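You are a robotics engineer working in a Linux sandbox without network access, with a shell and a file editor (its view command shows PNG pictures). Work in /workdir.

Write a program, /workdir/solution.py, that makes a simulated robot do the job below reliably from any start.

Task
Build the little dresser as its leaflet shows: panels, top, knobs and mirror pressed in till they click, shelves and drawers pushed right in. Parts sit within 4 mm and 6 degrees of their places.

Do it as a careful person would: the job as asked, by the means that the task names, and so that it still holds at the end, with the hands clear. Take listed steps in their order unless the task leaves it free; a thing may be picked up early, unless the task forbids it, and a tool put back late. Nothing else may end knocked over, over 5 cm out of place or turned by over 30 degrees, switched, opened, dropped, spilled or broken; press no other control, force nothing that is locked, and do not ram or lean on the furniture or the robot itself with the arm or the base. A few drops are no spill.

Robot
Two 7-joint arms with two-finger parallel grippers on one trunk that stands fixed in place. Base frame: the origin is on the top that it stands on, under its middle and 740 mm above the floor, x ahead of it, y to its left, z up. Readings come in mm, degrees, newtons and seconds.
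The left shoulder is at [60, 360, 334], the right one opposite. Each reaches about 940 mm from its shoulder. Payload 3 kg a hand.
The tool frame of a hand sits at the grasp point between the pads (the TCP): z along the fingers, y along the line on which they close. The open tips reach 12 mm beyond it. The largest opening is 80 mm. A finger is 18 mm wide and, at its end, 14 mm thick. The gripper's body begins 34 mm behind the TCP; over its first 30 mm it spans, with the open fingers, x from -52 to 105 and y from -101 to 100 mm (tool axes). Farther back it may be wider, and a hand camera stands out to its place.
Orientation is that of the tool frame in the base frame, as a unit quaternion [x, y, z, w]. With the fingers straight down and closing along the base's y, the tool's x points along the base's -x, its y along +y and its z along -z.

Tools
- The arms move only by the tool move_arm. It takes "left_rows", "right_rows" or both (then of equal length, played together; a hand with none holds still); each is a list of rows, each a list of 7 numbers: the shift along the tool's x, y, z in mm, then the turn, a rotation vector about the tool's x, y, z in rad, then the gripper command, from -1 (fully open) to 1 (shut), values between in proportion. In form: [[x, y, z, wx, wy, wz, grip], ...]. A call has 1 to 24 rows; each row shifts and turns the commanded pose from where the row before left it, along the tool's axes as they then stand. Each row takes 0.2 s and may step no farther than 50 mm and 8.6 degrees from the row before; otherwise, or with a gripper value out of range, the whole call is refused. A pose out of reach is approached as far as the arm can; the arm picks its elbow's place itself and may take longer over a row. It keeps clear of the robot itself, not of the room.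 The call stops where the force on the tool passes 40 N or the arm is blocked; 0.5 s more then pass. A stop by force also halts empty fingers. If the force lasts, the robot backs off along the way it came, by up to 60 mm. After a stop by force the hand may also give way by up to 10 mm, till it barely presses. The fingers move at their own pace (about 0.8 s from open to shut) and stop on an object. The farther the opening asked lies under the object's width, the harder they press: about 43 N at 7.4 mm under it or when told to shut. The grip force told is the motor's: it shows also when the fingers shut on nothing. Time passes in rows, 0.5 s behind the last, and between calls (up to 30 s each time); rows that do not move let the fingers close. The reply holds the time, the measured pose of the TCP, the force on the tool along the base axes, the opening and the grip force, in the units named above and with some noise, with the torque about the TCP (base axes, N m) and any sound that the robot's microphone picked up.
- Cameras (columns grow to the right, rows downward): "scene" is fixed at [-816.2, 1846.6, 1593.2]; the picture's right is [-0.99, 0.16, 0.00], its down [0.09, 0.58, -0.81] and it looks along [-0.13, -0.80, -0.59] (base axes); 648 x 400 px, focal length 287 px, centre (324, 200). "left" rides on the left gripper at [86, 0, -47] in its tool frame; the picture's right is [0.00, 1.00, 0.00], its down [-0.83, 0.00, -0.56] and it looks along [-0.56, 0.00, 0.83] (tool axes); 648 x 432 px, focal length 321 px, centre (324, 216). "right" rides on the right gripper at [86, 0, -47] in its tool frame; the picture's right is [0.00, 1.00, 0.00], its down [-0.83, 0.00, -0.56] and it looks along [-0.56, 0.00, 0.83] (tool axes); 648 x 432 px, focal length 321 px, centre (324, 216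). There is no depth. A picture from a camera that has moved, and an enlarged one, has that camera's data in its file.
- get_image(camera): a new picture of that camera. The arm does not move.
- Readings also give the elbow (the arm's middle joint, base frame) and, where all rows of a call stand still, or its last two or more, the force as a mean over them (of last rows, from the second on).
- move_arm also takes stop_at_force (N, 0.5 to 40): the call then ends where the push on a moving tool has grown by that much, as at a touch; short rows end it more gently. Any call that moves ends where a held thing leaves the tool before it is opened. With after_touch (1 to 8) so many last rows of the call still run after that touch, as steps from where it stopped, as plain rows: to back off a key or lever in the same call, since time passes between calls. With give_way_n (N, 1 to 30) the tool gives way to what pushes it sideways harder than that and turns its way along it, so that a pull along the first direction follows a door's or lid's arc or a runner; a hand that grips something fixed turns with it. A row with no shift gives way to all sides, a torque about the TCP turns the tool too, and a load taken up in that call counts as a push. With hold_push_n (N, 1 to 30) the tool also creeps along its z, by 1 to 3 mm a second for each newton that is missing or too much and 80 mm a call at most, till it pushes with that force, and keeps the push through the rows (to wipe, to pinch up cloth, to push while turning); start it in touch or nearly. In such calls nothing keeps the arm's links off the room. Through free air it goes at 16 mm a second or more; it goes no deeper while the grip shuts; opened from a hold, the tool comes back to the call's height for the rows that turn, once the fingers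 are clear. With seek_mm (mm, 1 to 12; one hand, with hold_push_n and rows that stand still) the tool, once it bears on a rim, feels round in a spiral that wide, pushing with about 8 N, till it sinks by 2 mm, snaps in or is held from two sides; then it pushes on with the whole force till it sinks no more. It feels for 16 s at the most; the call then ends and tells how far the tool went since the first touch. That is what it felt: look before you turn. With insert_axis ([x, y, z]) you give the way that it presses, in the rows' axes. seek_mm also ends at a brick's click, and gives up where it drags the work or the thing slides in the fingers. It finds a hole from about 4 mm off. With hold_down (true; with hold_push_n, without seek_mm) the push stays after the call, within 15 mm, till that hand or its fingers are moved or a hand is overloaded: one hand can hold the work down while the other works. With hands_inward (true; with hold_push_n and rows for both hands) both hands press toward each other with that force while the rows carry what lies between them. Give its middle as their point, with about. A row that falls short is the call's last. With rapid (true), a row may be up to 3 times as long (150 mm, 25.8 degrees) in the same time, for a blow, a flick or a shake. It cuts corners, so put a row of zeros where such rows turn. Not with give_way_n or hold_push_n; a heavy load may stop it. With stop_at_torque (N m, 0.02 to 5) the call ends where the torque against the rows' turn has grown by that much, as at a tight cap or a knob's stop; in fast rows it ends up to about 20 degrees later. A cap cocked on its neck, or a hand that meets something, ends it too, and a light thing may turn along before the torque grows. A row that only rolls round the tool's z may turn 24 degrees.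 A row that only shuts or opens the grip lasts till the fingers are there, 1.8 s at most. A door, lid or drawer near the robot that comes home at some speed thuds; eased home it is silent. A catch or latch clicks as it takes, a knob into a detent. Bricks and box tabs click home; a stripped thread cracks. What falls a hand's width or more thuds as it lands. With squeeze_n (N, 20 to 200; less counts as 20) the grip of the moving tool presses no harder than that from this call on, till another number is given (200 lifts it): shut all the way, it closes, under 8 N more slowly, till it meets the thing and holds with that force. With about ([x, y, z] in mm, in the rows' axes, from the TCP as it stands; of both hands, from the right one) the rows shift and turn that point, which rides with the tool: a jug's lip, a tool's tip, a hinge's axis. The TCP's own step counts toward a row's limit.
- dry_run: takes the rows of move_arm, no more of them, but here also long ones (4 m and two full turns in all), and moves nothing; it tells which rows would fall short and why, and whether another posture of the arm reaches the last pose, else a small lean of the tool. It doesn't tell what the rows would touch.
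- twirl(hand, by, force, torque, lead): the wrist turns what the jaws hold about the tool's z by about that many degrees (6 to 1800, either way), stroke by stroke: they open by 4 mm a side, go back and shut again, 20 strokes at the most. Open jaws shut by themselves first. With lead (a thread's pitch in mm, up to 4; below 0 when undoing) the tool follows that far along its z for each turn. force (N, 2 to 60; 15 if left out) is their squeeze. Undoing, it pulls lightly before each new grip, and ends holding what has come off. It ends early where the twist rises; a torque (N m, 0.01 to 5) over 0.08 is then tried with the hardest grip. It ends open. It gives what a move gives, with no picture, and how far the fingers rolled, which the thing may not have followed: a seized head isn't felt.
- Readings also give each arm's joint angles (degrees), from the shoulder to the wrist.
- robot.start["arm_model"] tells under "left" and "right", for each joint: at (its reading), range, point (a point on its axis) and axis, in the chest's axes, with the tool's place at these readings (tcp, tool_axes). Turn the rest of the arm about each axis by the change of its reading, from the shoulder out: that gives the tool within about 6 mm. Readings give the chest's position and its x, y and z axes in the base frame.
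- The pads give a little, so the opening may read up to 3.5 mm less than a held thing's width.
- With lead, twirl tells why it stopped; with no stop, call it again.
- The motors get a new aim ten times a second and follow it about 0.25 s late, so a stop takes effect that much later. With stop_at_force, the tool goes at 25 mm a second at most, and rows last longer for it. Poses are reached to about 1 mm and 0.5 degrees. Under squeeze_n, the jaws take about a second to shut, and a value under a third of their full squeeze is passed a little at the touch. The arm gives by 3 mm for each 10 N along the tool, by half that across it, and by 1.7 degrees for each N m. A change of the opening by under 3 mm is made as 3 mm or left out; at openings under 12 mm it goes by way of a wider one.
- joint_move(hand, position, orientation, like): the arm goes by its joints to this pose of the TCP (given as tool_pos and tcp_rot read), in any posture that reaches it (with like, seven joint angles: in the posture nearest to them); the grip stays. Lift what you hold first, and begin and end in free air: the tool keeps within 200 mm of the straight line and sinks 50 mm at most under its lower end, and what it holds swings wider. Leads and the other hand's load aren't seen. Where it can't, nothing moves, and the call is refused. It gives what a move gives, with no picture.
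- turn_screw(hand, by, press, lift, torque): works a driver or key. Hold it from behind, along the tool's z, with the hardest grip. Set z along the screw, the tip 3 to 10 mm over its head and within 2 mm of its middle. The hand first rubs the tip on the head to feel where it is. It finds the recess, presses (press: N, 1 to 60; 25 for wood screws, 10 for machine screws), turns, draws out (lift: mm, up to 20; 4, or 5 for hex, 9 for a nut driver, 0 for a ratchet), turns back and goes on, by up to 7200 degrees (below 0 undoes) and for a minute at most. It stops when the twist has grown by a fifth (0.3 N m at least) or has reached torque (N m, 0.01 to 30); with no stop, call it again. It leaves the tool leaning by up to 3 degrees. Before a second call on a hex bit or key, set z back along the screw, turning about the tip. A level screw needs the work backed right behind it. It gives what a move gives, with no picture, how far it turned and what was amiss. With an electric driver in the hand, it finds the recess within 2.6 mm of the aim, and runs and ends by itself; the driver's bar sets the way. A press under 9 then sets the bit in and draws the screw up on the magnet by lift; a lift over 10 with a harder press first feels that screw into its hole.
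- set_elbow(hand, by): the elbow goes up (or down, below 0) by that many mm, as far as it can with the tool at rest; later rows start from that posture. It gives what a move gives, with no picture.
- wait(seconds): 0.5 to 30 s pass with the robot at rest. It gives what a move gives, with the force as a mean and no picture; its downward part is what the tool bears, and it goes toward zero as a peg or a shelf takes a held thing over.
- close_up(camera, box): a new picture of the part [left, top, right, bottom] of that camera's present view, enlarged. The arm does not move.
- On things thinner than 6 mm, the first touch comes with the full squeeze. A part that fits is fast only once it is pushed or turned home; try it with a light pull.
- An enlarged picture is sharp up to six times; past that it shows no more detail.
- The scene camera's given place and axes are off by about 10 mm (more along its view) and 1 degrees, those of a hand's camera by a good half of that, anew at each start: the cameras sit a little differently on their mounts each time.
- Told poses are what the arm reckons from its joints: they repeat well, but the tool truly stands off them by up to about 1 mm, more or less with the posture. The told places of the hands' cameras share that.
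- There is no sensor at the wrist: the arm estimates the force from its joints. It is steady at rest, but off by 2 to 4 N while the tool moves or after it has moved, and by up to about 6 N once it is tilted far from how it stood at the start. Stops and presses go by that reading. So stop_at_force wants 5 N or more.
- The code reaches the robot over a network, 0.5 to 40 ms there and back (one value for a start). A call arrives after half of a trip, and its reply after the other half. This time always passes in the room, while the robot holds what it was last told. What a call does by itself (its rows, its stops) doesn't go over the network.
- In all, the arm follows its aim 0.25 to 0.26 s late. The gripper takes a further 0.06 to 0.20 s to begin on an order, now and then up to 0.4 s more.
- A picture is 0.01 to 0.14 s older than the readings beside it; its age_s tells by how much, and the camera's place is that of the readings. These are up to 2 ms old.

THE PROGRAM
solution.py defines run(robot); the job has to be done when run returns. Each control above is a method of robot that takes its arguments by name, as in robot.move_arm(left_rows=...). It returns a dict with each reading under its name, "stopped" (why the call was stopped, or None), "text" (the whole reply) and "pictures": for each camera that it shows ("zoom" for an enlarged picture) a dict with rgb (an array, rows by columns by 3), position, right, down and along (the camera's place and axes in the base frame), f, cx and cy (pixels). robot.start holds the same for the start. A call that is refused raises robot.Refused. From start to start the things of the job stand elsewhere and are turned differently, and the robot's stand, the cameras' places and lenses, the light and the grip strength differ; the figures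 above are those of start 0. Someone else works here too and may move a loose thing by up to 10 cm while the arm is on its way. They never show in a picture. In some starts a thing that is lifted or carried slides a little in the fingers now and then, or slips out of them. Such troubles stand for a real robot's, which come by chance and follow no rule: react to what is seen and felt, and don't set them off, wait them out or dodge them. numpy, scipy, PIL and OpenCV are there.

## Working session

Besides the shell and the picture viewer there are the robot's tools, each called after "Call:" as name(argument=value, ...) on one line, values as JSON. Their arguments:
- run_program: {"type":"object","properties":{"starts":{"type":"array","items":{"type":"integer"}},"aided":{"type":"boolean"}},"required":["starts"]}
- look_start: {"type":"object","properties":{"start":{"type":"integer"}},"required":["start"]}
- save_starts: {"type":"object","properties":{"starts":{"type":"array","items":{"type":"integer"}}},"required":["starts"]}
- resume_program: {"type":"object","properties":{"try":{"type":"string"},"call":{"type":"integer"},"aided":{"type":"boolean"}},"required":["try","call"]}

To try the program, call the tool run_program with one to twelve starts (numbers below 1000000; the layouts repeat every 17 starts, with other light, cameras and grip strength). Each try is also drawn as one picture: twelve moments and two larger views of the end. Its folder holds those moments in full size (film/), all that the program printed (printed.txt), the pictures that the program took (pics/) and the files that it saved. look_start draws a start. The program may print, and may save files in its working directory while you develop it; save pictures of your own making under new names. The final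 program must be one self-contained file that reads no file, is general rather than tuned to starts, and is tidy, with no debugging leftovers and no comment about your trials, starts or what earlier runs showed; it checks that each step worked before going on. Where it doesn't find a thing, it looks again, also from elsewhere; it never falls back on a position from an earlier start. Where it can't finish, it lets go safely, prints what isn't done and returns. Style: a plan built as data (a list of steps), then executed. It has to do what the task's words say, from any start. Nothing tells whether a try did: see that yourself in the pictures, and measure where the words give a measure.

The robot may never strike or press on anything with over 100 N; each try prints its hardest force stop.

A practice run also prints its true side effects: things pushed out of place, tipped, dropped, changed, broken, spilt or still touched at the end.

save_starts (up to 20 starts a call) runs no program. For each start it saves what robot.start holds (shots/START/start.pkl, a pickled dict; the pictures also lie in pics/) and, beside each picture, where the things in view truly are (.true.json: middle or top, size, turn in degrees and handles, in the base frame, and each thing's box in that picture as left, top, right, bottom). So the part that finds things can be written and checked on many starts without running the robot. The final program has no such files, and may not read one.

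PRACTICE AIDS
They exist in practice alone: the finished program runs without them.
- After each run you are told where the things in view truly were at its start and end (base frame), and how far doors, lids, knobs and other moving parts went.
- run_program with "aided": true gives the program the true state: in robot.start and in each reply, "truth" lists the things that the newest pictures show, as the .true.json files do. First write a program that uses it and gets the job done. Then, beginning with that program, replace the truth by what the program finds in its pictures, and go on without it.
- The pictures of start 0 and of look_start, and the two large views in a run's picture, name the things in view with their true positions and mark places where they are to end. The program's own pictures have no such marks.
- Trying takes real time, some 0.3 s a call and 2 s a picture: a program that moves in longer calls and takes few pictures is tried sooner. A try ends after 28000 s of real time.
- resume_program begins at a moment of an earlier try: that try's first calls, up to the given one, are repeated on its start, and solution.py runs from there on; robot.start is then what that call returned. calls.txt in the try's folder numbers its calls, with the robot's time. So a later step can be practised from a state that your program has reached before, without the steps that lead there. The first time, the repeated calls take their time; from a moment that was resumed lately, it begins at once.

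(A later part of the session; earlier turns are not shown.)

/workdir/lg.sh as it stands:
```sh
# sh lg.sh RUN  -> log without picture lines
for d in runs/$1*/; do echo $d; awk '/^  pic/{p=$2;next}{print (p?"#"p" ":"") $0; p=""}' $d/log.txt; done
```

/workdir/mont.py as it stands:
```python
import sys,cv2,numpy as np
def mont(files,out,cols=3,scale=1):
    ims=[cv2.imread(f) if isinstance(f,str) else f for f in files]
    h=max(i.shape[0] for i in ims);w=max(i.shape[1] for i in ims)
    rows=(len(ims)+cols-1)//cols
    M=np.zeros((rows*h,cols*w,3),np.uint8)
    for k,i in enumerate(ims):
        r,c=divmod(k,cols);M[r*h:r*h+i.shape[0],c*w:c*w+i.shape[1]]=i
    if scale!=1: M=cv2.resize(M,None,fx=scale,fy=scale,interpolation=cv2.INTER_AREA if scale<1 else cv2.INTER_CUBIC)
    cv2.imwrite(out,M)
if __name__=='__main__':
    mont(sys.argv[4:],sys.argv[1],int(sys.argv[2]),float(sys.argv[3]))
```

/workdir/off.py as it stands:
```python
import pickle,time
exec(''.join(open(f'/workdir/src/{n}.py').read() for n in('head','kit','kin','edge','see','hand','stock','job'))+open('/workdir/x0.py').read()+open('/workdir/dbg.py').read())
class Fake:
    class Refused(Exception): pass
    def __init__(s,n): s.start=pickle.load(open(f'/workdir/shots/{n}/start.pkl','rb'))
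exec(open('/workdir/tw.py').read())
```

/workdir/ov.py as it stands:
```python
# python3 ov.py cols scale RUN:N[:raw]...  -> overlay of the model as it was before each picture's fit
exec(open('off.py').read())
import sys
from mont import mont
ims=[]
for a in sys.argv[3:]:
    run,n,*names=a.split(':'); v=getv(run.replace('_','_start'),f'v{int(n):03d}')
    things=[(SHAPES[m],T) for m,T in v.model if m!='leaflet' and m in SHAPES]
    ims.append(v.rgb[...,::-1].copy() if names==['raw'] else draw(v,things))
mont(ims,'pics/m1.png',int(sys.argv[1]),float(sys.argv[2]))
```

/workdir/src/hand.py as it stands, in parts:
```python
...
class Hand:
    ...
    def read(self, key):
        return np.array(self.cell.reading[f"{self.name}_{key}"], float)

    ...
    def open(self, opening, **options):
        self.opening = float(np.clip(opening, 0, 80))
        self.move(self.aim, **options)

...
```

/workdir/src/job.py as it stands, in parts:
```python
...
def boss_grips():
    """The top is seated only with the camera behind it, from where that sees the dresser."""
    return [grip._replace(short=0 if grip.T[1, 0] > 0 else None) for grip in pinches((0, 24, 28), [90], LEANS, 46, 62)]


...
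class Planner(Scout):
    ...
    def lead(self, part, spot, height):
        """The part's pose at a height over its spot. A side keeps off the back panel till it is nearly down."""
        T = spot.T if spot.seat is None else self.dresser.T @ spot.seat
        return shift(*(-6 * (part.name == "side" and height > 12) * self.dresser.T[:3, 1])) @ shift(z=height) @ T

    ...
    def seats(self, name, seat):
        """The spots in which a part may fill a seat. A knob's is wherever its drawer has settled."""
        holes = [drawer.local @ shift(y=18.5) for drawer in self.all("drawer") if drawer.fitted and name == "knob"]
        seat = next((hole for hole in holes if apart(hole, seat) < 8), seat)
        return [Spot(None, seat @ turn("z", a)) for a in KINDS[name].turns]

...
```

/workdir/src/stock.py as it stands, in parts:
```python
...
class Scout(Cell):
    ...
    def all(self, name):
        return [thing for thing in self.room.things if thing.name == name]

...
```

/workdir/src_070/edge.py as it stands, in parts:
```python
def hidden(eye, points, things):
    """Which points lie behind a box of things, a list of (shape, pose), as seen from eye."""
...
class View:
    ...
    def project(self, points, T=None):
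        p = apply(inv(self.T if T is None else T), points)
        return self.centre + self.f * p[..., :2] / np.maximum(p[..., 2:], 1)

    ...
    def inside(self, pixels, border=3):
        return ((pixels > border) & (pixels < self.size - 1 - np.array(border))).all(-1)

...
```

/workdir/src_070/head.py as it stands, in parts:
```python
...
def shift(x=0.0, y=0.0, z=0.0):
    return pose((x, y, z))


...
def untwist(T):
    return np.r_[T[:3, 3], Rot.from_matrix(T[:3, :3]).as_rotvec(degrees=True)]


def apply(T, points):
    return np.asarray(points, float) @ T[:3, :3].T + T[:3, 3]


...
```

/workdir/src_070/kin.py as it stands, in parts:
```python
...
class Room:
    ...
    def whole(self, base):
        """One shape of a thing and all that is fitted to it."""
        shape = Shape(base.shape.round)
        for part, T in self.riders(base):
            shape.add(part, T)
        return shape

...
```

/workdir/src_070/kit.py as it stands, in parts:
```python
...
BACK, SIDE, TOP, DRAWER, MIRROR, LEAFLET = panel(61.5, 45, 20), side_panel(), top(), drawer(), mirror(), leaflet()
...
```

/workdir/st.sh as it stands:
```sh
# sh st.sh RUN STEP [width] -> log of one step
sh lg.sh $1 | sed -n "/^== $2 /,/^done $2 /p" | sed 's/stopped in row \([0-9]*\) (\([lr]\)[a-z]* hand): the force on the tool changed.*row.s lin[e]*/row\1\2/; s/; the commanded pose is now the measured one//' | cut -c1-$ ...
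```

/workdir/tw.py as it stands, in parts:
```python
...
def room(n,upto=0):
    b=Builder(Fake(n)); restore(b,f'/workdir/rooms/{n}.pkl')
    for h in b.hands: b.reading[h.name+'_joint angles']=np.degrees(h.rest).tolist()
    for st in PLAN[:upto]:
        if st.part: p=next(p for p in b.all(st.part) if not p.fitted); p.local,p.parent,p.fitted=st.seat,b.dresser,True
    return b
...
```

Call:
run_program(starts=[53,55,56,57,59])

```text
start 53: the program ran to its end; ended at 1314 s after 1127 calls; force stops 0; side effects: none; picture: runs/071_start53/film.png
truly, at the start (base frame, mm): dresser plinth middle [301.0, 79.0, 9.0], turned 1.0 degrees; slide-in shelf middle [512.0, 288.0, 49.0], turned 19.0 degrees; slide-in shelf middle [526.0, 250.0, 49.0], turned 19.0 degrees; little drawer middle [430.0, -75.0, 19.0], turned 177.0 degrees; little drawer middle [237.0, -247.0, 19.0], turned 170.0 degrees; back panel middle [471.0, 404.0, 80.0], turned 19.0 degrees; side panel middle [485.0, 366.0, 80.0], turned -71.0 degrees; side panel middle [499.0, 327.0, 80.0], turned -71.0 degrees; dresser top middle [302.0, 274.0, 14.0], turned 79.0 degrees; drawer knob middle [468.0, -234.0, 8.0], turned 145.0 degrees; round mirror middle [539.0, 211.0, 57.0], turned 19.0 degrees; panel block middle [505.0, 308.0, 10.0], turned -71.0 degrees; dresser leaflet middle [620.0, -88.0, 133.0], turned -91.0 degrees; knob block middle [422.0, -205.0, 9.0], turned -83.0 degrees; dish divider middle [265.0, 495.0, 35.0], turned -180.0 degrees; dish divider middle [265.0, 535.0, 35.0], turned -180.0 degrees
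truly, at the end (base frame, mm): dresser plinth middle [392.0, 79.0, 9.0], turned 91.0 degrees; back panel middle [348.0, 79.0, 79.0], turned -89.0 degrees; side panel middle [394.0, 138.0, 79.0], turned -89.0 degrees; side panel middle [395.0, 20.0, 79.0], turned -89.0 degrees; dresser top middle [392.0, 79.0, 154.0], turned 91.0 degrees; round mirror middle [368.0, 79.0, 206.0], turned -89.0 degrees
push drawer 1 in: the drawer is not between the fingers
push drawer 1 in: the drawer is not where it was
press knob 3 in: no grip gets the knob to its place
put back what was in the way: the knob block has slid in the fingers
stand the dresser up: the plinth has shifted

start 55: the program ran to its end; ended at 1328 s after 815 calls; force stops 0; side effects: dr top is still touched; picture: runs/071_start55/film.png
truly, at the start (base frame, mm): dresser plinth middle [341.0, 462.0, 9.0], turned 151.0 degrees; slide-in shelf middle [497.0, 671.0, 49.0], turned -8.0 degrees; slide-in shelf middle [492.0, 630.0, 49.0], turned -8.0 degrees; little drawer middle [236.0, 303.0, 19.0], turned 180.0 degrees; little drawer middle [444.0, 301.0, 19.0], turned 179.0 degrees; little drawer middle [284.0, 149.0, 19.0], turned -179.0 degrees; back panel middle [514.0, 793.0, 80.0], turned -8.0 degrees; side panel middle [508.0, 752.0, 80.0], turned -98.0 degrees; side panel middle [503.0, 712.0, 80.0], turned -98.0 degrees; dresser top middle [182.0, 661.0, 14.0], turned -104.0 degrees; drawer knob middle [512.0, 86.0, 8.0], turned 35.0 degrees; round mirror middle [486.0, 590.0, 57.0], turned -8.0 degrees; bearing ball middle [10.0, 870.0, 16.0], turned 90.0 degrees; brush cup middle [80.0, 907.0, 23.0], turned -90.0 degrees; brush cup middle [155.0, 907.0, 23.0],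 turned -90.0 degrees; bearing ball middle [10.0, 914.0, 16.0], turned 90.0 degrees
truly, at the end (base frame, mm): dresser plinth middle [341.0, 459.0, 9.0], turned 150.0 degrees; slide-in shelf middle [497.0, 671.0, 49.0], turned -8.0 degrees; slide-in shelf middle [492.0, 630.0, 49.0], turned -8.0 degrees; little drawer middle [236.0, 303.0, 19.0], turned 180.0 degrees; little drawer middle [444.0, 301.0, 19.0], turned 179.0 degrees; little drawer middle [284.0, 149.0, 19.0], turned -179.0 degrees; back panel middle [319.0, 421.0, 79.0], turned -30.0 degrees; side panel middle [292.0, 491.0, 79.0], turned 150.0 degrees; side panel middle [394.0, 432.0, 79.0], turned 150.0 degrees; dresser top middle [409.0, 631.0, 269.0], turned 160.0 degrees; drawer knob middle [384.0, 176.0, 20.0], turned -90.0 degrees; drawer knob middle [451.0, 125.0, 8.0], turned -118.0 degrees; round mirror middle [486.0, 590.0, 57.0], turned -8.0 degrees; panel block middle [500.0, 691.0, 10.0], turned -98.0 degrees; dish divider middle [265.0, 895.0, 35.0], turned -180.0 degrees; dresser leaflet middle [627.0, 328.0, 133.0], turned -88.0 degrees
press the top on: the plinth is not where it was
press the top on: the plinth is not where it was
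press the top on: the top does not go in
press the top on: the top does not go in
press the top on: the top does not go in
press the top on: the top does not go in
press the top on: the top does not go in
press the top on: the top does not go in
press the top on: the top does not go in
press the top on: the top does not go in
press the top on: the plinth is not where it was
e(self.shape, self.T, view, self.others, self.pivot)
                               ~~~~~~~^^^^^^^^^^^^^^^^^^^^^^^^^^^^^^^^^^^^^^^^^^^^^^^^^^^
  File "solution.py", line 501, in outline
    seen = seen[~hidden(eye, world[seen], [(shape, T @ facing), *others, *view.blinds])]
                 ~~~~~~^^^^^^^^^^^^^^^^^^^^^^^^^^^^^^^^^^^^^^^^^^^^^^^^^^^^^^^^^^^^^^^^
  File "solution.py", line 445, in hidden
    near, far = np.minimum(t0, t1).max(2), np.maximum(t0, t1).min(2)
                ~~~~~~~~~~~~~~~~~~~~~~^^^
    return umr_maximum(a, axis, None, out, keepdims, initial, where)
  File "solution.py", line 2454, in _alarm
    def _alarm(*a): raise RuntimeError('too slow')
                    ^^^^^^^^^^^^^^^^^^^^^^^^^^^^^^
RuntimeError: too slow

start 56: the program ran to its end; ended at 1751 s after 1202 calls; force stops 0; side effects: none; picture: runs/071_start56/film.png
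truly, at the start (base frame, mm): dresser plinth middle [319.0, 146.0, 9.0], turned -29.0 degrees; slide-in shelf middle [460.0, 395.0, 49.0], turned 29.0 degrees; slide-in shelf middle [480.0, 359.0, 49.0], turned 29.0 degrees; little drawer middle [423.0, 1.0, 19.0], turned -176.0 degrees; little drawer middle [256.0, -136.0, 19.0], turned -179.0 degrees; back panel middle [401.0, 503.0, 80.0], turned 29.0 degrees; side panel middle [421.0, 467.0, 80.0], turned -61.0 degrees; side panel middle [440.0, 431.0, 80.0], turned -61.0 degrees; dresser top middle [233.0, 455.0, 14.0], turned 167.0 degrees; drawer knob middle [480.0, -130.0, 20.0], turned -90.0 degrees; round mirror middle [499.0, 323.0, 57.0], turned 29.0 degrees; dresser leaflet middle [622.0, 15.0, 133.0], turned -88.0 degrees; panel block middle [450.0, 413.0, 10.0], turned -61.0 degrees; dish divider middle [265.0, 595.0, 35.0], turned -180.0 degrees; dish divider middle [265.0, 635.0, 35.0], turned -180.0 degrees; knob block middle [430.0, -130.0, 9.0], turned -90.0 degrees
truly, at the end (base frame, mm): dresser plinth middle [444.0, 140.0, 54.0], turned 90.0 degrees; slide-in shelf middle [352.0, 141.0, 57.0], turned 90.0 degrees; slide-in shelf middle [395.0, 141.0, 57.0], turned -90.0 degrees; little drawer middle [300.0, -40.0, 19.0], turned 60.0 degrees; little drawer middle [415.0, 139.0, 62.0], turned 90.0 degrees; little drawer middle [369.0, 140.0, 62.0], turned 90.0 degrees; back panel middle [375.0, 140.0, 10.0], turned 90.0 degrees; side panel middle [375.0, 199.0, 57.0], turned -90.0 degrees; side panel middle [374.0, 81.0, 57.0], turned -90.0 degrees; dresser top middle [299.0, 141.0, 54.0], turned 90.0 degrees; drawer knob middle [379.0, -187.0, 8.0], turned 53.0 degrees; round mirror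 middle [499.0, 323.0, 57.0], turned 29.0 degrees; pink corner tray middle [292.0, -340.0, 15.0], turned -90.0 degrees; white corner tray middle [469.0, -340.0, 15.0], turned -90.0 degrees; dresser leaflet middle [622.0, 15.0, 133.0], turned -88.0 degrees
press the top on: the left arm was stopped on its way
press the top on: the top is not where it was
push drawer 2 in: the drawer is not where it was
push drawer 2 in: no grip gets the drawer to its place
push drawer 2 in: no grip gets the drawer to its place
push drawer 2 in: no grip gets the drawer to its place
int_move", hand=self.name, position=poses[-1][:3, 3].tolist(),
                           orientation=Rot.from_matrix(poses[-1][:3, :3]).as_quat().tolist(), like=np.degrees(q).tolist())
  File "solution.py", line 2424, in _c
    r=_call(s,control,**kw)
  File "solution.py", line 1077, in call
    self.reading = getattr(self.robot, control)(**arguments)
                   ~~~~~~~~~~~~~~~~~~~~~~~~~~~~^^^^^^^^^^^^^
           ~~~~~~~~~~~~^^
    nap()
    ~~~^^
       ~~~~~~~~~~~~~^^^^^^^^^^^^^^^^^^^^
  File "solution.py", line 2454, in _alarm
    def _alarm(*a): raise RuntimeError('too slow')
                    ^^^^^^^^^^^^^^^^^^^^^^^^^^^^^^
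RuntimeError: too slow

start 57: the program ran to its end; ended at 669 s after 423 calls; force stops 0; side effects: none; picture: runs/071_start57/film.png
truly, at the start (base frame, mm): dresser plinth middle [295.0, 139.0, 9.0], turned -120.0 degrees; slide-in shelf middle [495.0, 375.0, 49.0], turned -1.0 degrees; slide-in shelf middle [494.0, 334.0, 49.0], turned -1.0 degrees; little drawer middle [250.0, -19.0, 19.0], turned 177.0 degrees; little drawer middle [425.0, -14.0, 19.0], turned -180.0 degrees; little drawer middle [256.0, -163.0, 19.0], turned 174.0 degrees; back panel middle [497.0, 498.0, 80.0], turned -1.0 degrees; side panel middle [497.0, 457.0, 80.0], turned -91.0 degrees; side panel middle [496.0, 416.0, 80.0], turned -91.0 degrees; dresser top middle [265.0, 412.0, 14.0], turned 26.0 degrees; drawer knob middle [462.0, -166.0, 20.0], turned -126.0 degrees; round mirror middle [494.0, 293.0, 57.0], turned -1.0 degrees; dresser leaflet middle [626.0, 31.0, 133.0], turned -90.0 degrees; panel block middle [495.0, 396.0, 10.0], turned -91.0 degrees; knob block middle [421.0, -137.0, 9.0], turned -126.0 degrees; dish divider middle [265.0, 595.0, 35.0], turned -180.0 degrees
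truly, at the end (base frame, mm): dresser plinth middle [297.0, 139.0, 9.0], turned -122.0 degrees; slide-in shelf middle [549.0, 286.0, 49.0], turned -50.0 degrees; slide-in shelf middle [518.0, 259.0, 49.0], turned -50.0 degrees; little drawer middle [250.0, -19.0, 19.0], turned 177.0 degrees; little drawer middle [425.0, -14.0, 19.0], turned -180.0 degrees; little drawer middle [256.0, -163.0, 19.0], turned 174.0 degrees; back panel middle [335.0, 116.0, 79.0], turned -122.0 degrees; side panel middle [653.0, 339.0, 26.0], turned 32.0 degrees; side panel middle [326.0, 191.0, 79.0], turned -121.0 degrees; dresser top middle [265.0, 412.0, 14.0], turned 26.0 degrees; drawer knob middle [380.0, -108.0, 20.0], turned -126.0 degrees; drawer knob middle [421.0, -137.0, 20.0], turned -126.0 degrees; drawer knob middle [462.0, -166.0, 20.0], turned -126.0 degrees; round mirror middle [486.0, 233.0, 57.0], turned -50.0 degrees
press the left side in: the left hand did not get where it should
press the left side in: the side is not where it was
press the right side in: no grip gets the side to its place
press the right side in: no grip gets the side to its place
press the right side in: the side is not where it was
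press the right side in: the side is not where it was
press the right side in: the side is not where it was
press the right side in: the side is not where it was
press the right side in: the side is not where it was
press the right side in: the side is not where it was
press the right side in: no grip gets the side to its place
press the right side in: no grip gets the side to its place
FAILED 3

start 59: the program ran to its end; ended at 1813 s after 1273 calls; force stops 0; side effects: dr drawer0 is still touched; picture: runs/071_start59/film.png
truly, at the start (base frame, mm): dresser plinth middle [373.0, 94.0, 9.0], turned 28.0 degrees; slide-in shelf middle [465.0, 300.0, 49.0], turned 15.0 degrees; slide-in shelf middle [476.0, 260.0, 49.0], turned 15.0 degrees; little drawer middle [436.0, -121.0, 19.0], turned 177.0 degrees; little drawer middle [229.0, -240.0, 19.0], turned -157.0 degrees; back panel middle [434.0, 419.0, 80.0], turned 15.0 degrees; side panel middle [445.0, 379.0, 80.0], turned -75.0 degrees; side panel middle [455.0, 340.0, 80.0], turned -75.0 degrees; dresser top middle [262.0, 284.0, 14.0], turned -22.0 degrees; drawer knob middle [408.0, -192.0, 8.0], turned 178.0 degrees; drawer knob middle [475.0, -296.0, 8.0], turned 108.0 degrees; round mirror middle [486.0, 221.0, 57.0], turned 15.0 degrees; dresser leaflet middle [628.0, -66.0, 133.0], turned -89.0 degrees; panel block middle [460.0, 320.0, 10.0], turned -75.0 degrees; knob block middle [430.0, -230.0, 9.0], turned -90.0 degrees; dish divider middle [265.0, 495.0, 35.0], turned -180.0 degrees
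truly, at the end (base frame, mm): dresser plinth middle [422.0, 29.0, 54.0], turned 74.0 degrees; slide-in shelf middle [334.0, 54.0, 57.0], turned 74.0 degrees; little drawer middle [261.0, -120.0, 30.0], turned 105.0 degrees; little drawer middle [351.0, 49.0, 62.0], turned 74.0 degrees; little drawer middle [395.0, 36.0, 62.0], turned 74.0 degrees; side panel middle [372.0, 104.0, 57.0], turned 74.0 degrees; dresser top middle [283.0, 68.0, 54.0], turned 74.0 degrees; round mirror middle [486.0, 221.0, 57.0], turned 15.0 degrees; dresser leaflet middle [628.0, -66.0, 133.0], turned -89.0 degrees
push drawer 1 in: something keeps the fingers from the drawer
push drawer 2 in: the drawer is not where it was
push drawer 2 in: no grip gets the drawer to its place
push drawer 2 in: no grip gets the drawer to its place
push drawer 2 in: no grip gets the drawer to its place
^^^^^^^^^^^^^^^^^^^^^^^^^^^^^^^^^^^^^^^^^^
  File "solution.py", line 863, in move
    reply = self.cell.call("move_arm", **{self.name + "_rows": self.rows(poses[k:k + 24])}, **options)
  File "solution.py", line 2424, in _c
    r=_call(s,control,**kw)
  File "solution.py", line 1077, in call
    self.reading = getattr(self.robot, control)(**arguments)
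                   ~~~~~~~~~~~~~~~~~~~~~~~~~~~~^^^^^^^^^^^^^
           ~~~~~~~~~~~~^^
    nap()
    ~~~^^
       ~~~~~~~~~~~~~^^^^^^^^^^^^^^^^^^^^
  File "solution.py", line 2454, in _alarm
    def _alarm(*a): raise RuntimeError('too slow')
                    ^^^^^^^^^^^^^^^^^^^^^^^^^^^^^^
RuntimeError: too slow
```

```bash
cd /workdir; sh st.sh 071_start53 9 170 | head -40; echo ....; sh st.sh 071_start53 15 170 | head -20; sh st.sh 071_start53 16 170; sh st.sh 071_start53 17 170
```

```text
== 9 push drawer 1 in
carry drawer left 8.38 [50.0 28.0 -44.0 100.8 100.8 -41.8] [124.0 -70.7 88.9 -0.0 -0.0 -120.0]
#54 measure drawer 0.85 [0.1 -0.2 0.6 -0.0 -0.1 -0.1]
grip drawer left 0.00 [0.2 0.4 -0.3 -0.1 -0.1 0.0]
TROUBLE the drawer is not between the fingers
carry drawer left 7.34 [-50.0 28.0 -34.0 100.8 100.8 -41.8] [110.8 -64.0 88.9 -0.0 -0.0 -150.0]
#55 measure drawer 0.13 [18.1 12.4 -0.1 0.0 -0.0 6.5]
TROUBLE the drawer is not where it was
#59 again drawer [167.5 -228.1 0.0] 4 0.81 294.88 [174.7 -185.3 1.2 3.2 126.3 125.4]
carry drawer left 8.79 [-50.0 28.0 -34.0 100.8 100.8 -41.8] [216.0 89.2 88.9 0.0 0.0 120.0]
#60 measure drawer 0.84 [0.2 0.5 0.6 -0.1 0.0 0.1]
grip drawer left 2.50 [-0.1 -0.1 0.7 -0.2 -0.2 -0.0]
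#61 in hand drawer 0.83 [-1.0 0.1 1.2 0.1 0.1 0.0]
set down [0.1 0.5 0.9 0.1 -0.4 0.5]
#62 measure drawer 0.78 [-1.2 -0.6 0.9 -0.0 -0.0 0.7]
carry drawer right 4.72 [0.0 18.5 -5.0 0.0 180.0 0.0] False
#63 measure drawer 0.83 [-1.0 -0.4 -0.1 -0.0 -0.0 -0.1]
grip drawer right 36.50 [0.6 -1.0 0.1 0.1 -0.1 0.1]
shows plinth 460
#64 measure plinth 0.74 [0.3 -0.4 0.1 -0.0 -0.0 -0.1]
#65 in hand drawer 0.83 [-0.4 0.0 0.4 -0.4 -0.2 0.0]
#66 in hand drawer 0.83 [0.0 0.0 -0.0 -0.2 0.0 -0.0]
shows plinth 450
measure plinth 0.72 [-0.1 0.1 -0.0 0.0 0.0 0.0]
entered 77.74 [-1.8 -0.8 -0.5]
in 19.92 []
#67 adjust drawer 0.84 [-0.8 0.9 -9.6 -0.0 0.1 0.5]
measure plinth 0.70 [0.8 -0.1 -0.1 -0.0 -0.0 0.2]
adjust drawer 0.84 [0.0 0.8 0.0 -0.0 0.0 -0.1]
  press 5.16 3.00
  press 5.16 7.20
pushed 0.06 []
#68 adjust drawer 0.89 [0.6 -0.4 0.0 0.0 -0.1 0.0]
done 9 True clock 654.00 cpu 20.73
....
== 15 put back what was in the way
carry knob block left 4.38 [0.0 0.0 17.0 -127.3 127.3 0.0] [422.5 -206.1 0.1 -0.0 0.0 97.0]
#114 measure knob block 0.92 [-0.2 -0.3 0.1 -0.0 -0.0 -0.0]
grip knob block left 39.60 [0.3 0.4 -0.2 0.0 0.1 0.0]
#115 in hand knob block 0.96 [0.3 0.2 10.7 -0.0 0.1 0.1]
TROUBLE the knob block has slid in the fingers
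#116 in hand knob block 0.96 [-0.0 0.0 0.0 -0.0 0.0 -0.0]
carry knob block left 1.26 [0.2 0.0 27.9 -127.4 127.2 -0.1] [422.5 -206.1 0.1 -0.0 0.0 97.0]
#117 in hand knob block 0.93 [-0.0 -0.0 0.1 -0.0 -0.1 -0.0]
set down [-0.6 -0.2 0.3 0.1 0.0 0.1]
#118 measure knob block 0.93 [-0.1 -0.1 0.3 -0.0 0.0 0.1]
done 15 True clock 1203.00 cpu 0.89
== 16 stand the dresser up
#119 measure plinth 0.82 [-0.5 0.4 -0.2 -0.0 0.0 0.2]
grip plinth right 45.70 [-0.5 -0.2 -0.2 -0.0 0.2 -0.3]
tipped [-3.4 -2.2 4.1]
#120 measure plinth 0.90 [-10.5 -2.0 0.4 -0.0 0.0 -0.2]
TROUBLE the plinth has shifted
done 16 True clock 1257.40 cpu 1.32
== 17 see that the drawers have stayed in
#121 measure plinth 0.76 [0.1 -0.1 0.2 -0.1 0.0 -0.2]
front 0.81 0.59 0.81 0.59 0.92
front 0.78 0.63 0.81 0.66 2.08
front 0.83 0.67 0.86 0.69 2.14
done 17 True clock 1262.60 cpu 1.44
```

```bash
cd /workdir && sh st.sh 071_start59 9 150 | head -12; sh st.sh 071_start59 10 150 | head -42; echo ......; sh st.sh 071_start56 10 150 | head -30
```

```text
== 9 push drawer 1 in
carry drawer left 8.19 [-50.0 27.0 -44.4 69.3 -69.3 69.3] [162.9 -71.5 0.0 75.7 58.1 58.1]
#53 measure drawer 0.82 [0.5 -0.9 0.3 0.0 0.1 0.2]
grip drawer left 2.50 [-0.2 -0.4 0.3 -0.1 0.3 -0.0]
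#54 in hand drawer 0.81 [0.0 0.3 -0.0 0.0 -0.1 -0.0]
set down [0.2 -0.1 -0.5 0.1 -0.0 -0.3]
#55 measure drawer 0.81 [-0.1 0.6 -0.2 0.0 0.0 -0.0]
carry drawer left 10.47 [-50.0 28.0 -44.0 100.8 100.8 -41.8] [146.9 66.9 88.9 0.0 0.0 -45.0]
#56 measure drawer 0.82 [-0.5 0.1 0.4 -0.0 -0.0 -0.0]
grip drawer left 2.50 [0.1 0.3 -0.2 0.2 0.0 -0.0]
#57 in hand drawer 0.82 [-0.6 0.3 0.2 0.0 -0.1 0.0]
set down [-0.1 0.1 0.0 -0.1 -0.0 -0.1]
== 10 push drawer 2 in
carry drawer left 8.46 [0.0 28.0 -87.2 -0.0 127.3 -127.3] [428.5 -162.9 0.0 89.4 -11.8 -11.8]
#66 measure drawer 0.85 [0.3 -0.9 0.1 0.0 0.0 0.1]
grip drawer left 2.80 [0.0 0.1 0.1 0.1 0.1 0.0]
#67 in hand drawer 0.81 [0.4 0.2 -0.2 0.4 -0.3 -0.1]
set down [0.1 0.5 -0.1 -0.2 0.1 0.1]
#68 measure drawer 0.80 [-0.3 -0.0 -0.1 0.0 0.0 0.0]
carry drawer left 10.03 [-50.0 27.0 -26.4 80.2 -80.2 61.5] [477.9 -115.2 88.9 0.0 0.0 105.0]
#69 measure drawer 0.82 [0.1 0.5 0.1 -0.0 -0.0 -0.1]
grip drawer left 2.50 [-0.5 -0.7 0.0 -0.1 -0.3 0.0]
#70 in hand drawer 0.87 [0.3 0.2 -0.7 0.0 0.1 0.1]
set down [-0.0 0.6 0.6 -0.2 -0.2 0.4]
#71 measure drawer 0.80 [0.5 -0.1 0.4 -0.0 0.0 0.3]
carry drawer right 4.89 [0.0 18.5 -5.0 0.0 180.0 0.0] False
#72 measure drawer 0.74 [-0.7 0.3 0.2 0.0 0.0 -0.1]
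grip drawer right 36.40 [0.5 -0.6 0.1 0.4 -0.1 0.1]
shows plinth 406
#73 measure plinth 0.72 [-0.2 0.1 -0.4 -0.1 0.0 0.1]
#74 in hand drawer 0.76 [-0.7 -0.0 0.5 -0.5 -0.1 0.0]
#75 in hand drawer 0.71 [0.1 -0.0 -0.0 -0.1 0.0 -0.2]
shows plinth 380
measure plinth 0.67 [0.1 0.1 -0.0 -0.0 0.0 0.1]
entered 77.83 [0.3 -1.1 -0.9]
in 21.03 []
#76 adjust drawer 0.71 [-1.7 2.9 -8.6 -0.0 0.1 -0.1]
measure plinth 0.72 [0.2 -0.0 -0.0 -0.1 0.0 -0.1]
adjust drawer 0.70 [-0.0 0.2 0.0 0.0 0.0 0.0]
TROUBLE the drawer is not where it was
#80 again drawer [349.2 44.7 0.0] 4 0.72 92.62 [367.7 43.4 106.6 0.4 -0.2 74.2]
carry drawer left 6.35 [0.0 28.0 -87.2 90.0 0.0 0.0] [302.9 -108.5 0.0 61.5 80.2 80.2]
#81 measure drawer 0.84 [-0.2 -0.6 -0.1 0.0 0.0 0.2]
grip drawer left 2.80 [-0.3 0.3 0.2 0.1 -0.1 0.3]
#82 in hand drawer 0.84 [-0.1 0.2 0.0 -0.4 -0.1 0.1]
set down [-0.5 0.1 -0.7 -0.3 -0.0 -0.1]
#83 measure drawer 0.86 [0.4 0.0 0.0 -0.0 0.0 0.1]
carry drawer left 4.83 [-50.0 28.0 -34.0 100.8 100.8 -41.8] [302.9 -108.5 0.0 61.5 80.2 80.2]
#84 measure drawer 0.88 [-1.3 -0.2 0.2 -0.0 0.0 -0.0]
grip drawer left 2.50 [-0.1 0.8 0.7 -0.2 -0.1 0.2]
#85 in hand drawer 0.82 [0.1 0.2 -0.4 0.1 0.1 0.1]
set down [-0.3 0.3 0.6 0.2 -0.0 0.0]
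#86 measure drawer 0.88 [-0.2 0.1 0.2 -0.0 0.0 -0.1]
carry drawer left 4.01 [-50.0 28.0 -34.0 100.8 100.8 -41.8] [302.9 -108.5 0.0 61.5 80.2 80.2]
......
== 10 push drawer 2 in
carry drawer left 10.09 [-50.0 27.0 -26.4 80.2 -80.2 61.5] [456.0 -10.8 88.9 0.0 0.0 120.0]
#70 measure drawer 0.83 [0.5 -1.0 0.5 0.0 0.1 -0.0]
grip drawer left 2.50 [-0.1 -0.0 1.2 -0.1 0.1 0.0]
#71 in hand drawer 0.96 [-0.4 -0.1 -0.3 0.1 0.1 -0.1]
set down [0.6 -0.3 0.9 -0.2 -0.0 -0.2]
#72 measure drawer 0.86 [-0.3 -0.4 0.6 -0.0 -0.1 -0.1]
carry drawer right 4.15 [0.0 18.5 -5.0 0.0 180.0 0.0] False
#73 measure drawer 0.81 [-0.3 0.4 0.2 0.0 0.0 -0.2]
grip drawer right 36.40 [0.0 -0.6 0.8 0.1 -0.1 -0.1]
shows plinth 415
#74 measure plinth 0.79 [-0.2 -0.5 -0.1 0.0 -0.0 0.1]
#75 in hand drawer 0.78 [-3.9 0.1 0.3 -0.8 -0.2 0.3]
#76 in hand drawer 0.82 [-0.0 -0.0 0.0 -0.1 0.0 -0.1]
shows plinth 390
measure plinth 0.75 [-0.0 0.1 0.0 -0.0 -0.0 0.0]
entered 77.10 [-2.3 -0.1 1.3]
in 20.80 []
#77 adjust drawer 0.80 [-1.2 4.6 -9.3 -0.0 0.3 -0.1]
measure plinth 0.76 [0.0 0.1 0.1 0.0 -0.0 -0.1]
adjust drawer 0.80 [-0.1 0.0 -0.1 -0.0 0.1 0.1]
TROUBLE the drawer is not where it was
#81 again drawer [368.8 137.3 0.0] 4 0.84 149.92 [387.6 139.7 107.5 0.2 0.1 89.6]
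carry drawer left 7.74 [-50.0 27.0 -44.4 69.3 69.3 -69.3] [322.9 -51.5 0.0 75.7 58.1 58.1]
#82 measure drawer 0.79 [1.2 0.2 0.1 0.0 0.0 0.1]
grip drawer left 2.50 [0.6 -0.7 0.2 0.2 -0.1 0.5]
#83 in hand drawer 0.84 [3.0 0.1 -0.3 0.1 0.7 0.0]
set down [-0.7 1.8 0.9 0.2 -0.3 0.2]
#84 measure drawer 0.81 [2.9 -0.4 0.4 0.1 0.0 -0.3]
carry drawer left 5.34 [-50.0 28.0 -34.0 100.8 100.8 -41.8] [331.5 -62.9 0.0 89.4 11.8 11.8]
```

```bash
cd /workdir && sh st.sh 071_start55 4 150 | head -50; echo ......; sh st.sh 071_start57 2 200 | head -20;  sh st.sh 071_start57 3 160 | head -40
```

```text
== 4 press the top on
carry top left 13.70 [0.0 24.0 28.0 -102.8 -102.8 -39.5] False
#38 measure top 0.91 [0.6 0.7 0.4 -0.0 0.0 0.0]
grip top left 45.90 [0.2 0.3 -0.3 0.0 0.0 0.1]
shows plinth 36
#39 measure plinth 0.00 [0.0 0.0 0.0 0.0 0.0 0.0]
TROUBLE the plinth is not where it was
#40 in hand top 0.86 [0.0 0.1 0.1 -0.2 0.1 -0.0]
#45 again plinth [341.1 415.8 0.0] 4 0.64 263.64 [340.9 461.7 -0.7 0.3 -0.2 150.7]
carry top left 2.83 [-0.1 23.8 28.5 -102.8 -102.8 -39.2] False
shows plinth 36
#46 measure plinth 0.00 [0.0 0.0 0.0 0.0 0.0 0.0]
TROUBLE the plinth is not where it was
#47 in hand top 0.82 [-0.4 -0.0 -0.0 0.0 1.8 -0.0]
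#52 again plinth [340.1 414.7 0.0] 4 0.65 284.78 [341.1 461.8 -0.6 0.2 -0.2 150.7]
carry top left 2.91 [-0.1 24.1 28.7 -104.0 -104.0 -37.8] False
shows plinth 76
#53 measure plinth 0.95 [1.5 2.7 0.0 0.0 -0.0 0.3]
#54 in hand top 0.83 [-0.1 -0.0 0.0 0.0 0.5 -0.1]
#55 in hand top 0.83 [-0.0 -0.0 0.0 -0.0 0.1 -0.1]
shows plinth 57
measure plinth 0.83 [1.3 2.4 0.0 0.0 -0.0 -0.1]
  STOP 418.20 row4l 8 [-27.8 -8.3 -1.5 153.6 20.6 71.0 18.5] [332.8 445.0 177.3 72.9 -123.9 26.4] [0.1 0.3 -1.3]
entered 8.45 [0.1 0.3 -1.3]
in 8.45 []
#56 in hand top 0.83 [0.0 -0.0 -0.0 0.1 0.0 0.1]
shows plinth 52
measure plinth 0.81 [0.9 1.6 0.0 0.0 -0.0 -0.2]
  STOP 428.00 row3l 8 [-27.7 -7.8 -1.8 153.1 20.2 71.5 18.1] [333.2 446.7 177.4 72.0 -123.9 26.2] [0.5 -1.8 -2.7]
entered 8.41 [0.5 -1.8 -2.7]
  TEXT 445.10 ['the left tool went since the first touch: [-0.3, 1.1, -0.1]']
seek 8.24 None
in 8.24 []
#57 in hand top 0.82 [0.0 -0.0 0.0 0.0 -0.5 -0.0]
shows plinth 56
measure plinth 0.89 [0.4 0.7 0.0 0.0 -0.0 0.0]
  STOP 455.20 row4l 8 [-27.0 -7.8 -2.7 153.0 20.3 71.4 18.2] [333.3 447.7 177.2 72.5 -123.7 26.5] [-1.9 -1.3 -0.5]
entered 8.43 [-1.9 -1.3 -0.5]
  TEXT 472.30 ['the left tool went since the first touch: [1.1, -0.4, 0.0]']
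seek 8.51 None
in 8.51 []
#58 in hand top 0.82 [0.0 0.0 0.0 -0.1 0.1 0.1]
shows plinth 36
measure plinth 0.90 [0.1 0.1 0.0 0.0 -0.0 -0.2]
  STOP 479.00 row3l 8 [-26.2 -7.5 -3.5 152.8 19.9 71.6 18.0] [333.5 448.4 177.2 71.9 -123.8 26.4] [-0.2 -0.2 -1.3]
entered 8.31 [-0.2 -0.2 -1.3]
  TEXT 496.10 ['the left tool went since the first touch: [0.9, -0.4, -0.1]']
seek 8.28 None
in 8.28 []
TROUBLE the top does not go in
......
== 2 press the left side in
carry side left 7.67 [0.0 0.0 116.0 -0.0 -150.0 -0.0] False
#30 measure panel block 0.79 [-0.0 -0.1 0.9 -0.1 -0.1 0.2]
adjust side 0.85 [0.1 0.1 0.1 -0.0 -0.0 -0.0]
grip side left 4.80 [1.0 0.4 0.5 0.0 0.0 -0.3]
  STOP 158.20 stopped in row 4 (left hand): the held thing left the tool None [92.9 -45.5 -90.5 117.9 -38.1 97.9 21.3] [496.9 457.0 257.4 -1.1 -150.6 -0.2] [-0.9 1.4 -0.9]
TROUBLE the left hand did not get where it should
LOST side 0.00 ['heard: snap']
TROUBLE the side is not where it was
#34 again side [494.7 509.9 0.0] 4 0.56 82.17 [493.8 458.1 38.8 0.5 143.0 107.6]
carry side left 7.57 [0.0 0.0 116.0 -0.0 -150.0 -0.0] False
#35 measure panel block 0.79 [-0.2 -0.5 -0.8 0.1 -0.0 -0.1]
adjust side 0.86 [0.1 -0.0 -0.1 0.0 -0.0 0.1]
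grip side left 4.80 [-0.6 0.2 0.2 0.1 0.1 -0.1]
shows plinth 184
#36 measure plinth 0.86 [0.3 -1.6 -0.3 -0.1 -0.1 -0.1]
#37 in hand side 0.76 [0.3 -0.2 0.4 -0.1 0.2 0.0]
#38 in hand side 0.77 [2.4 -0.0 1.0 0.0 -0.5 0.1]
shows plinth 114
measure plinth 0.76 [0.0 0.1 -0.1 0.0 -0.0 0.0]
== 3 press the right side in
TROUBLE no grip gets the side to its place
TROUBLE no grip gets the side to its place
shove side True [494.9 515.3 50.4 -0.0 180.0 -0.0] [140.0 -2.2 0.0]
  STOP 273.50 row12l 8 [-8.0 21.9 -9.3 142.8 12.3 16.1 -28.4] [495.7 514.5 43.0 -0.0 -179.9 -0.0] [-0.5 0.8 2.1]
dragged [-0.8 -0.8 7.4 -0.0 0.1 0.0] [0.3 -1.0 10.1 0.2 0.5 0.2] [0.0 1.0 1.0]
TROUBLE the side is not where it was
#43 again side [615.7 516.3 0.0] 4 0.65 154.15 [586.5 466.5 33.1 -98.9 21.9 -19.0]
shove side True [611.7 519.2 48.1 -0.0 180.0 -0.0] [35.1 -35.6 0.0]
  STOP 335.50 row12l 8 [-0.6 33.9 -14.3 120.0 17.1 28.0 -27.7] [612.2 518.9 42.1 0.2 -179.9 -0.0] [-0.6 1.0 4.0]
dragged [-0.5 -0.3 6.0 -0.0 0.1 -0.1] [0.4 3.2 6.8 -0.1 0.1 -0.1] [-5.7 6.0 8.3]
TROUBLE the side is not where it was
#47 again side [651.7 485.8 0.0] 4 0.65 162.55 [614.0 438.5 34.3 34.8 119.4 99.7]
shove side True [645.4 487.9 49.6 -0.0 180.0 -0.0] [15.1 -47.7 0.0]
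  STOP 403.70 row12l 8 [-18.5 35.8 5.9 114.9 -6.4 29.7 -8.3] [645.5 488.2 41.9 0.2 180.0 -0.5] [-1.3 0.9 3.5]
dragged [-0.1 0.3 7.7 0.3 0.0 0.1] [-1.4 3.0 8.8 -0.0 -0.2 0.1] [0.8 7.7 9.0]
TROUBLE the side is not where it was
#51 again side [664.8 448.9 0.0] 4 0.65 155.74 [623.1 405.4 26.9 -95.5 32.8 -29.5]
shove side True [660.1 451.0 43.2 -0.0 180.0 0.0] [-7.7 -49.4 0.0]
  STOP 465.70 row11l 8 [-7.9 36.6 -0.7 113.2 0.8 30.2 -9.3] [660.6 451.1 41.9 0.2 179.9 0.0] [-0.7 0.5 3.4]
dragged [-0.5 0.1 1.3 0.0 -0.1 0.1] [-2.8 4.3 -0.5 -0.5 -0.5 0.0] [1.4 9.4 11.0]
TROUBLE the side is not where it was
#55 again side [664.0 418.3 0.0] 4 0.66 169.41 [619.2 377.4 30.9 -95.6 36.6 -31.9]
shove side True [659.1 420.3 46.2 -46.6 173.9 0.0] [-11.0 -48.8 0.0]
  STOP 532.60 row12l 8 [-52.0 51.3 47.7 110.3 -55.0 44.9 57.8] [659.3 420.6 42.2 46.4 -173.8 -0.2] [0.0 0.7 0.2]
dragged [-0.4 0.2 4.0 -0.1 0.1 0.1] [-4.2 2.4 5.9 -0.1 -0.1 -0.0] [0.5 8.9 11.2]
TROUBLE the side is not where it was
#59 again side [654.7 376.1 0.0] 4 0.52 62.14 [607.1 335.6 16.3 -82.7 34.2 -37.0]
shove side True [679.1 405.7 44.7 0.0 180.0 0.0] [3.7 -49.9 0.0]
  STOP 604.20 row12l 8 [-3.3 38.6 -0.9 109.6 0.9 32.1 -4.6] [679.4 405.5 39.3 0.2 -179.7 -0.2] [0.2 1.4 2.1]
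dragged [-0.3 -0.2 5.4 -0.1 0.3 -0.1] [-1.6 4.8 1.7 -0.3 -0.1 -0.2] [1.3 10.3 11.8]
TROUBLE the side is not where it was
#63 again side [659.6 335.9 0.0] 4 0.58 106.33 [609.2 299.0 4.3 -74.7 33.0 -41.9]
TROUBLE no grip gets the side to its place
TROUBLE no grip gets the side to its place
done 3 False clock 633.70 cpu 143.20
```

```bash
cd /workdir && python3 ov.py 3 0.68 071_57:32:raw 071_57:33:raw 071_57:39 071_57:41:raw 071_57:42:raw 071_57:62:raw; cat > t19.py <<'E'
exec(open('off.py').read())
b=room(4,4); top=b.all('top')[0]; h=b.hands[0]; spot=b.seats('top',shift(z=140))[0]
for g in boss_grips():
    if g.short is None: continue
    out=[]
    for ht in (95,30):
        T=b.lead(top,spot,ht); tool=T@g.T; eye=tool@h.camera; sh=b.room.whole(b.dresser); P=apply(b.dresser.T,sh.points)
        seen=h.lens.inside(h.lens.project(P,eye))&~hidden(eye[:3,3],P,[(sh,b.dresser.T),(TOP,T)]); out.append((int(seen.sum()),int((np.abs(sh.tangents[seen][:,0])<0.5).sum())))
    print(untwist(g.T).round(),g.cost,out)
E
python3 t19.py
```

```text
[   0.   24.   28. -127. -127.   -0.] 0.0 [(387, 232), (235, 96)]
[   0.   24.   28. -119. -119.  -16.] 1.0 [(267, 152), (148, 48)]
[  0.  24.  28. 119. 119. -16.] 1.0 [(386, 266), (249, 128)]
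[   0.   24.   28. -110. -110.  -30.] 2.0 [(179, 64), (83, 32)]
[  0.  24.  28. 110. 110. -30.] 2.0 [(336, 216), (212, 132)]
[   0.   24.   28. -103. -103.  -39.] 2.8 [(36, 0), (36, 0)]
[  0.  24.  28. 103. 103. -39.] 2.8 [(164, 132), (238, 148)]
```

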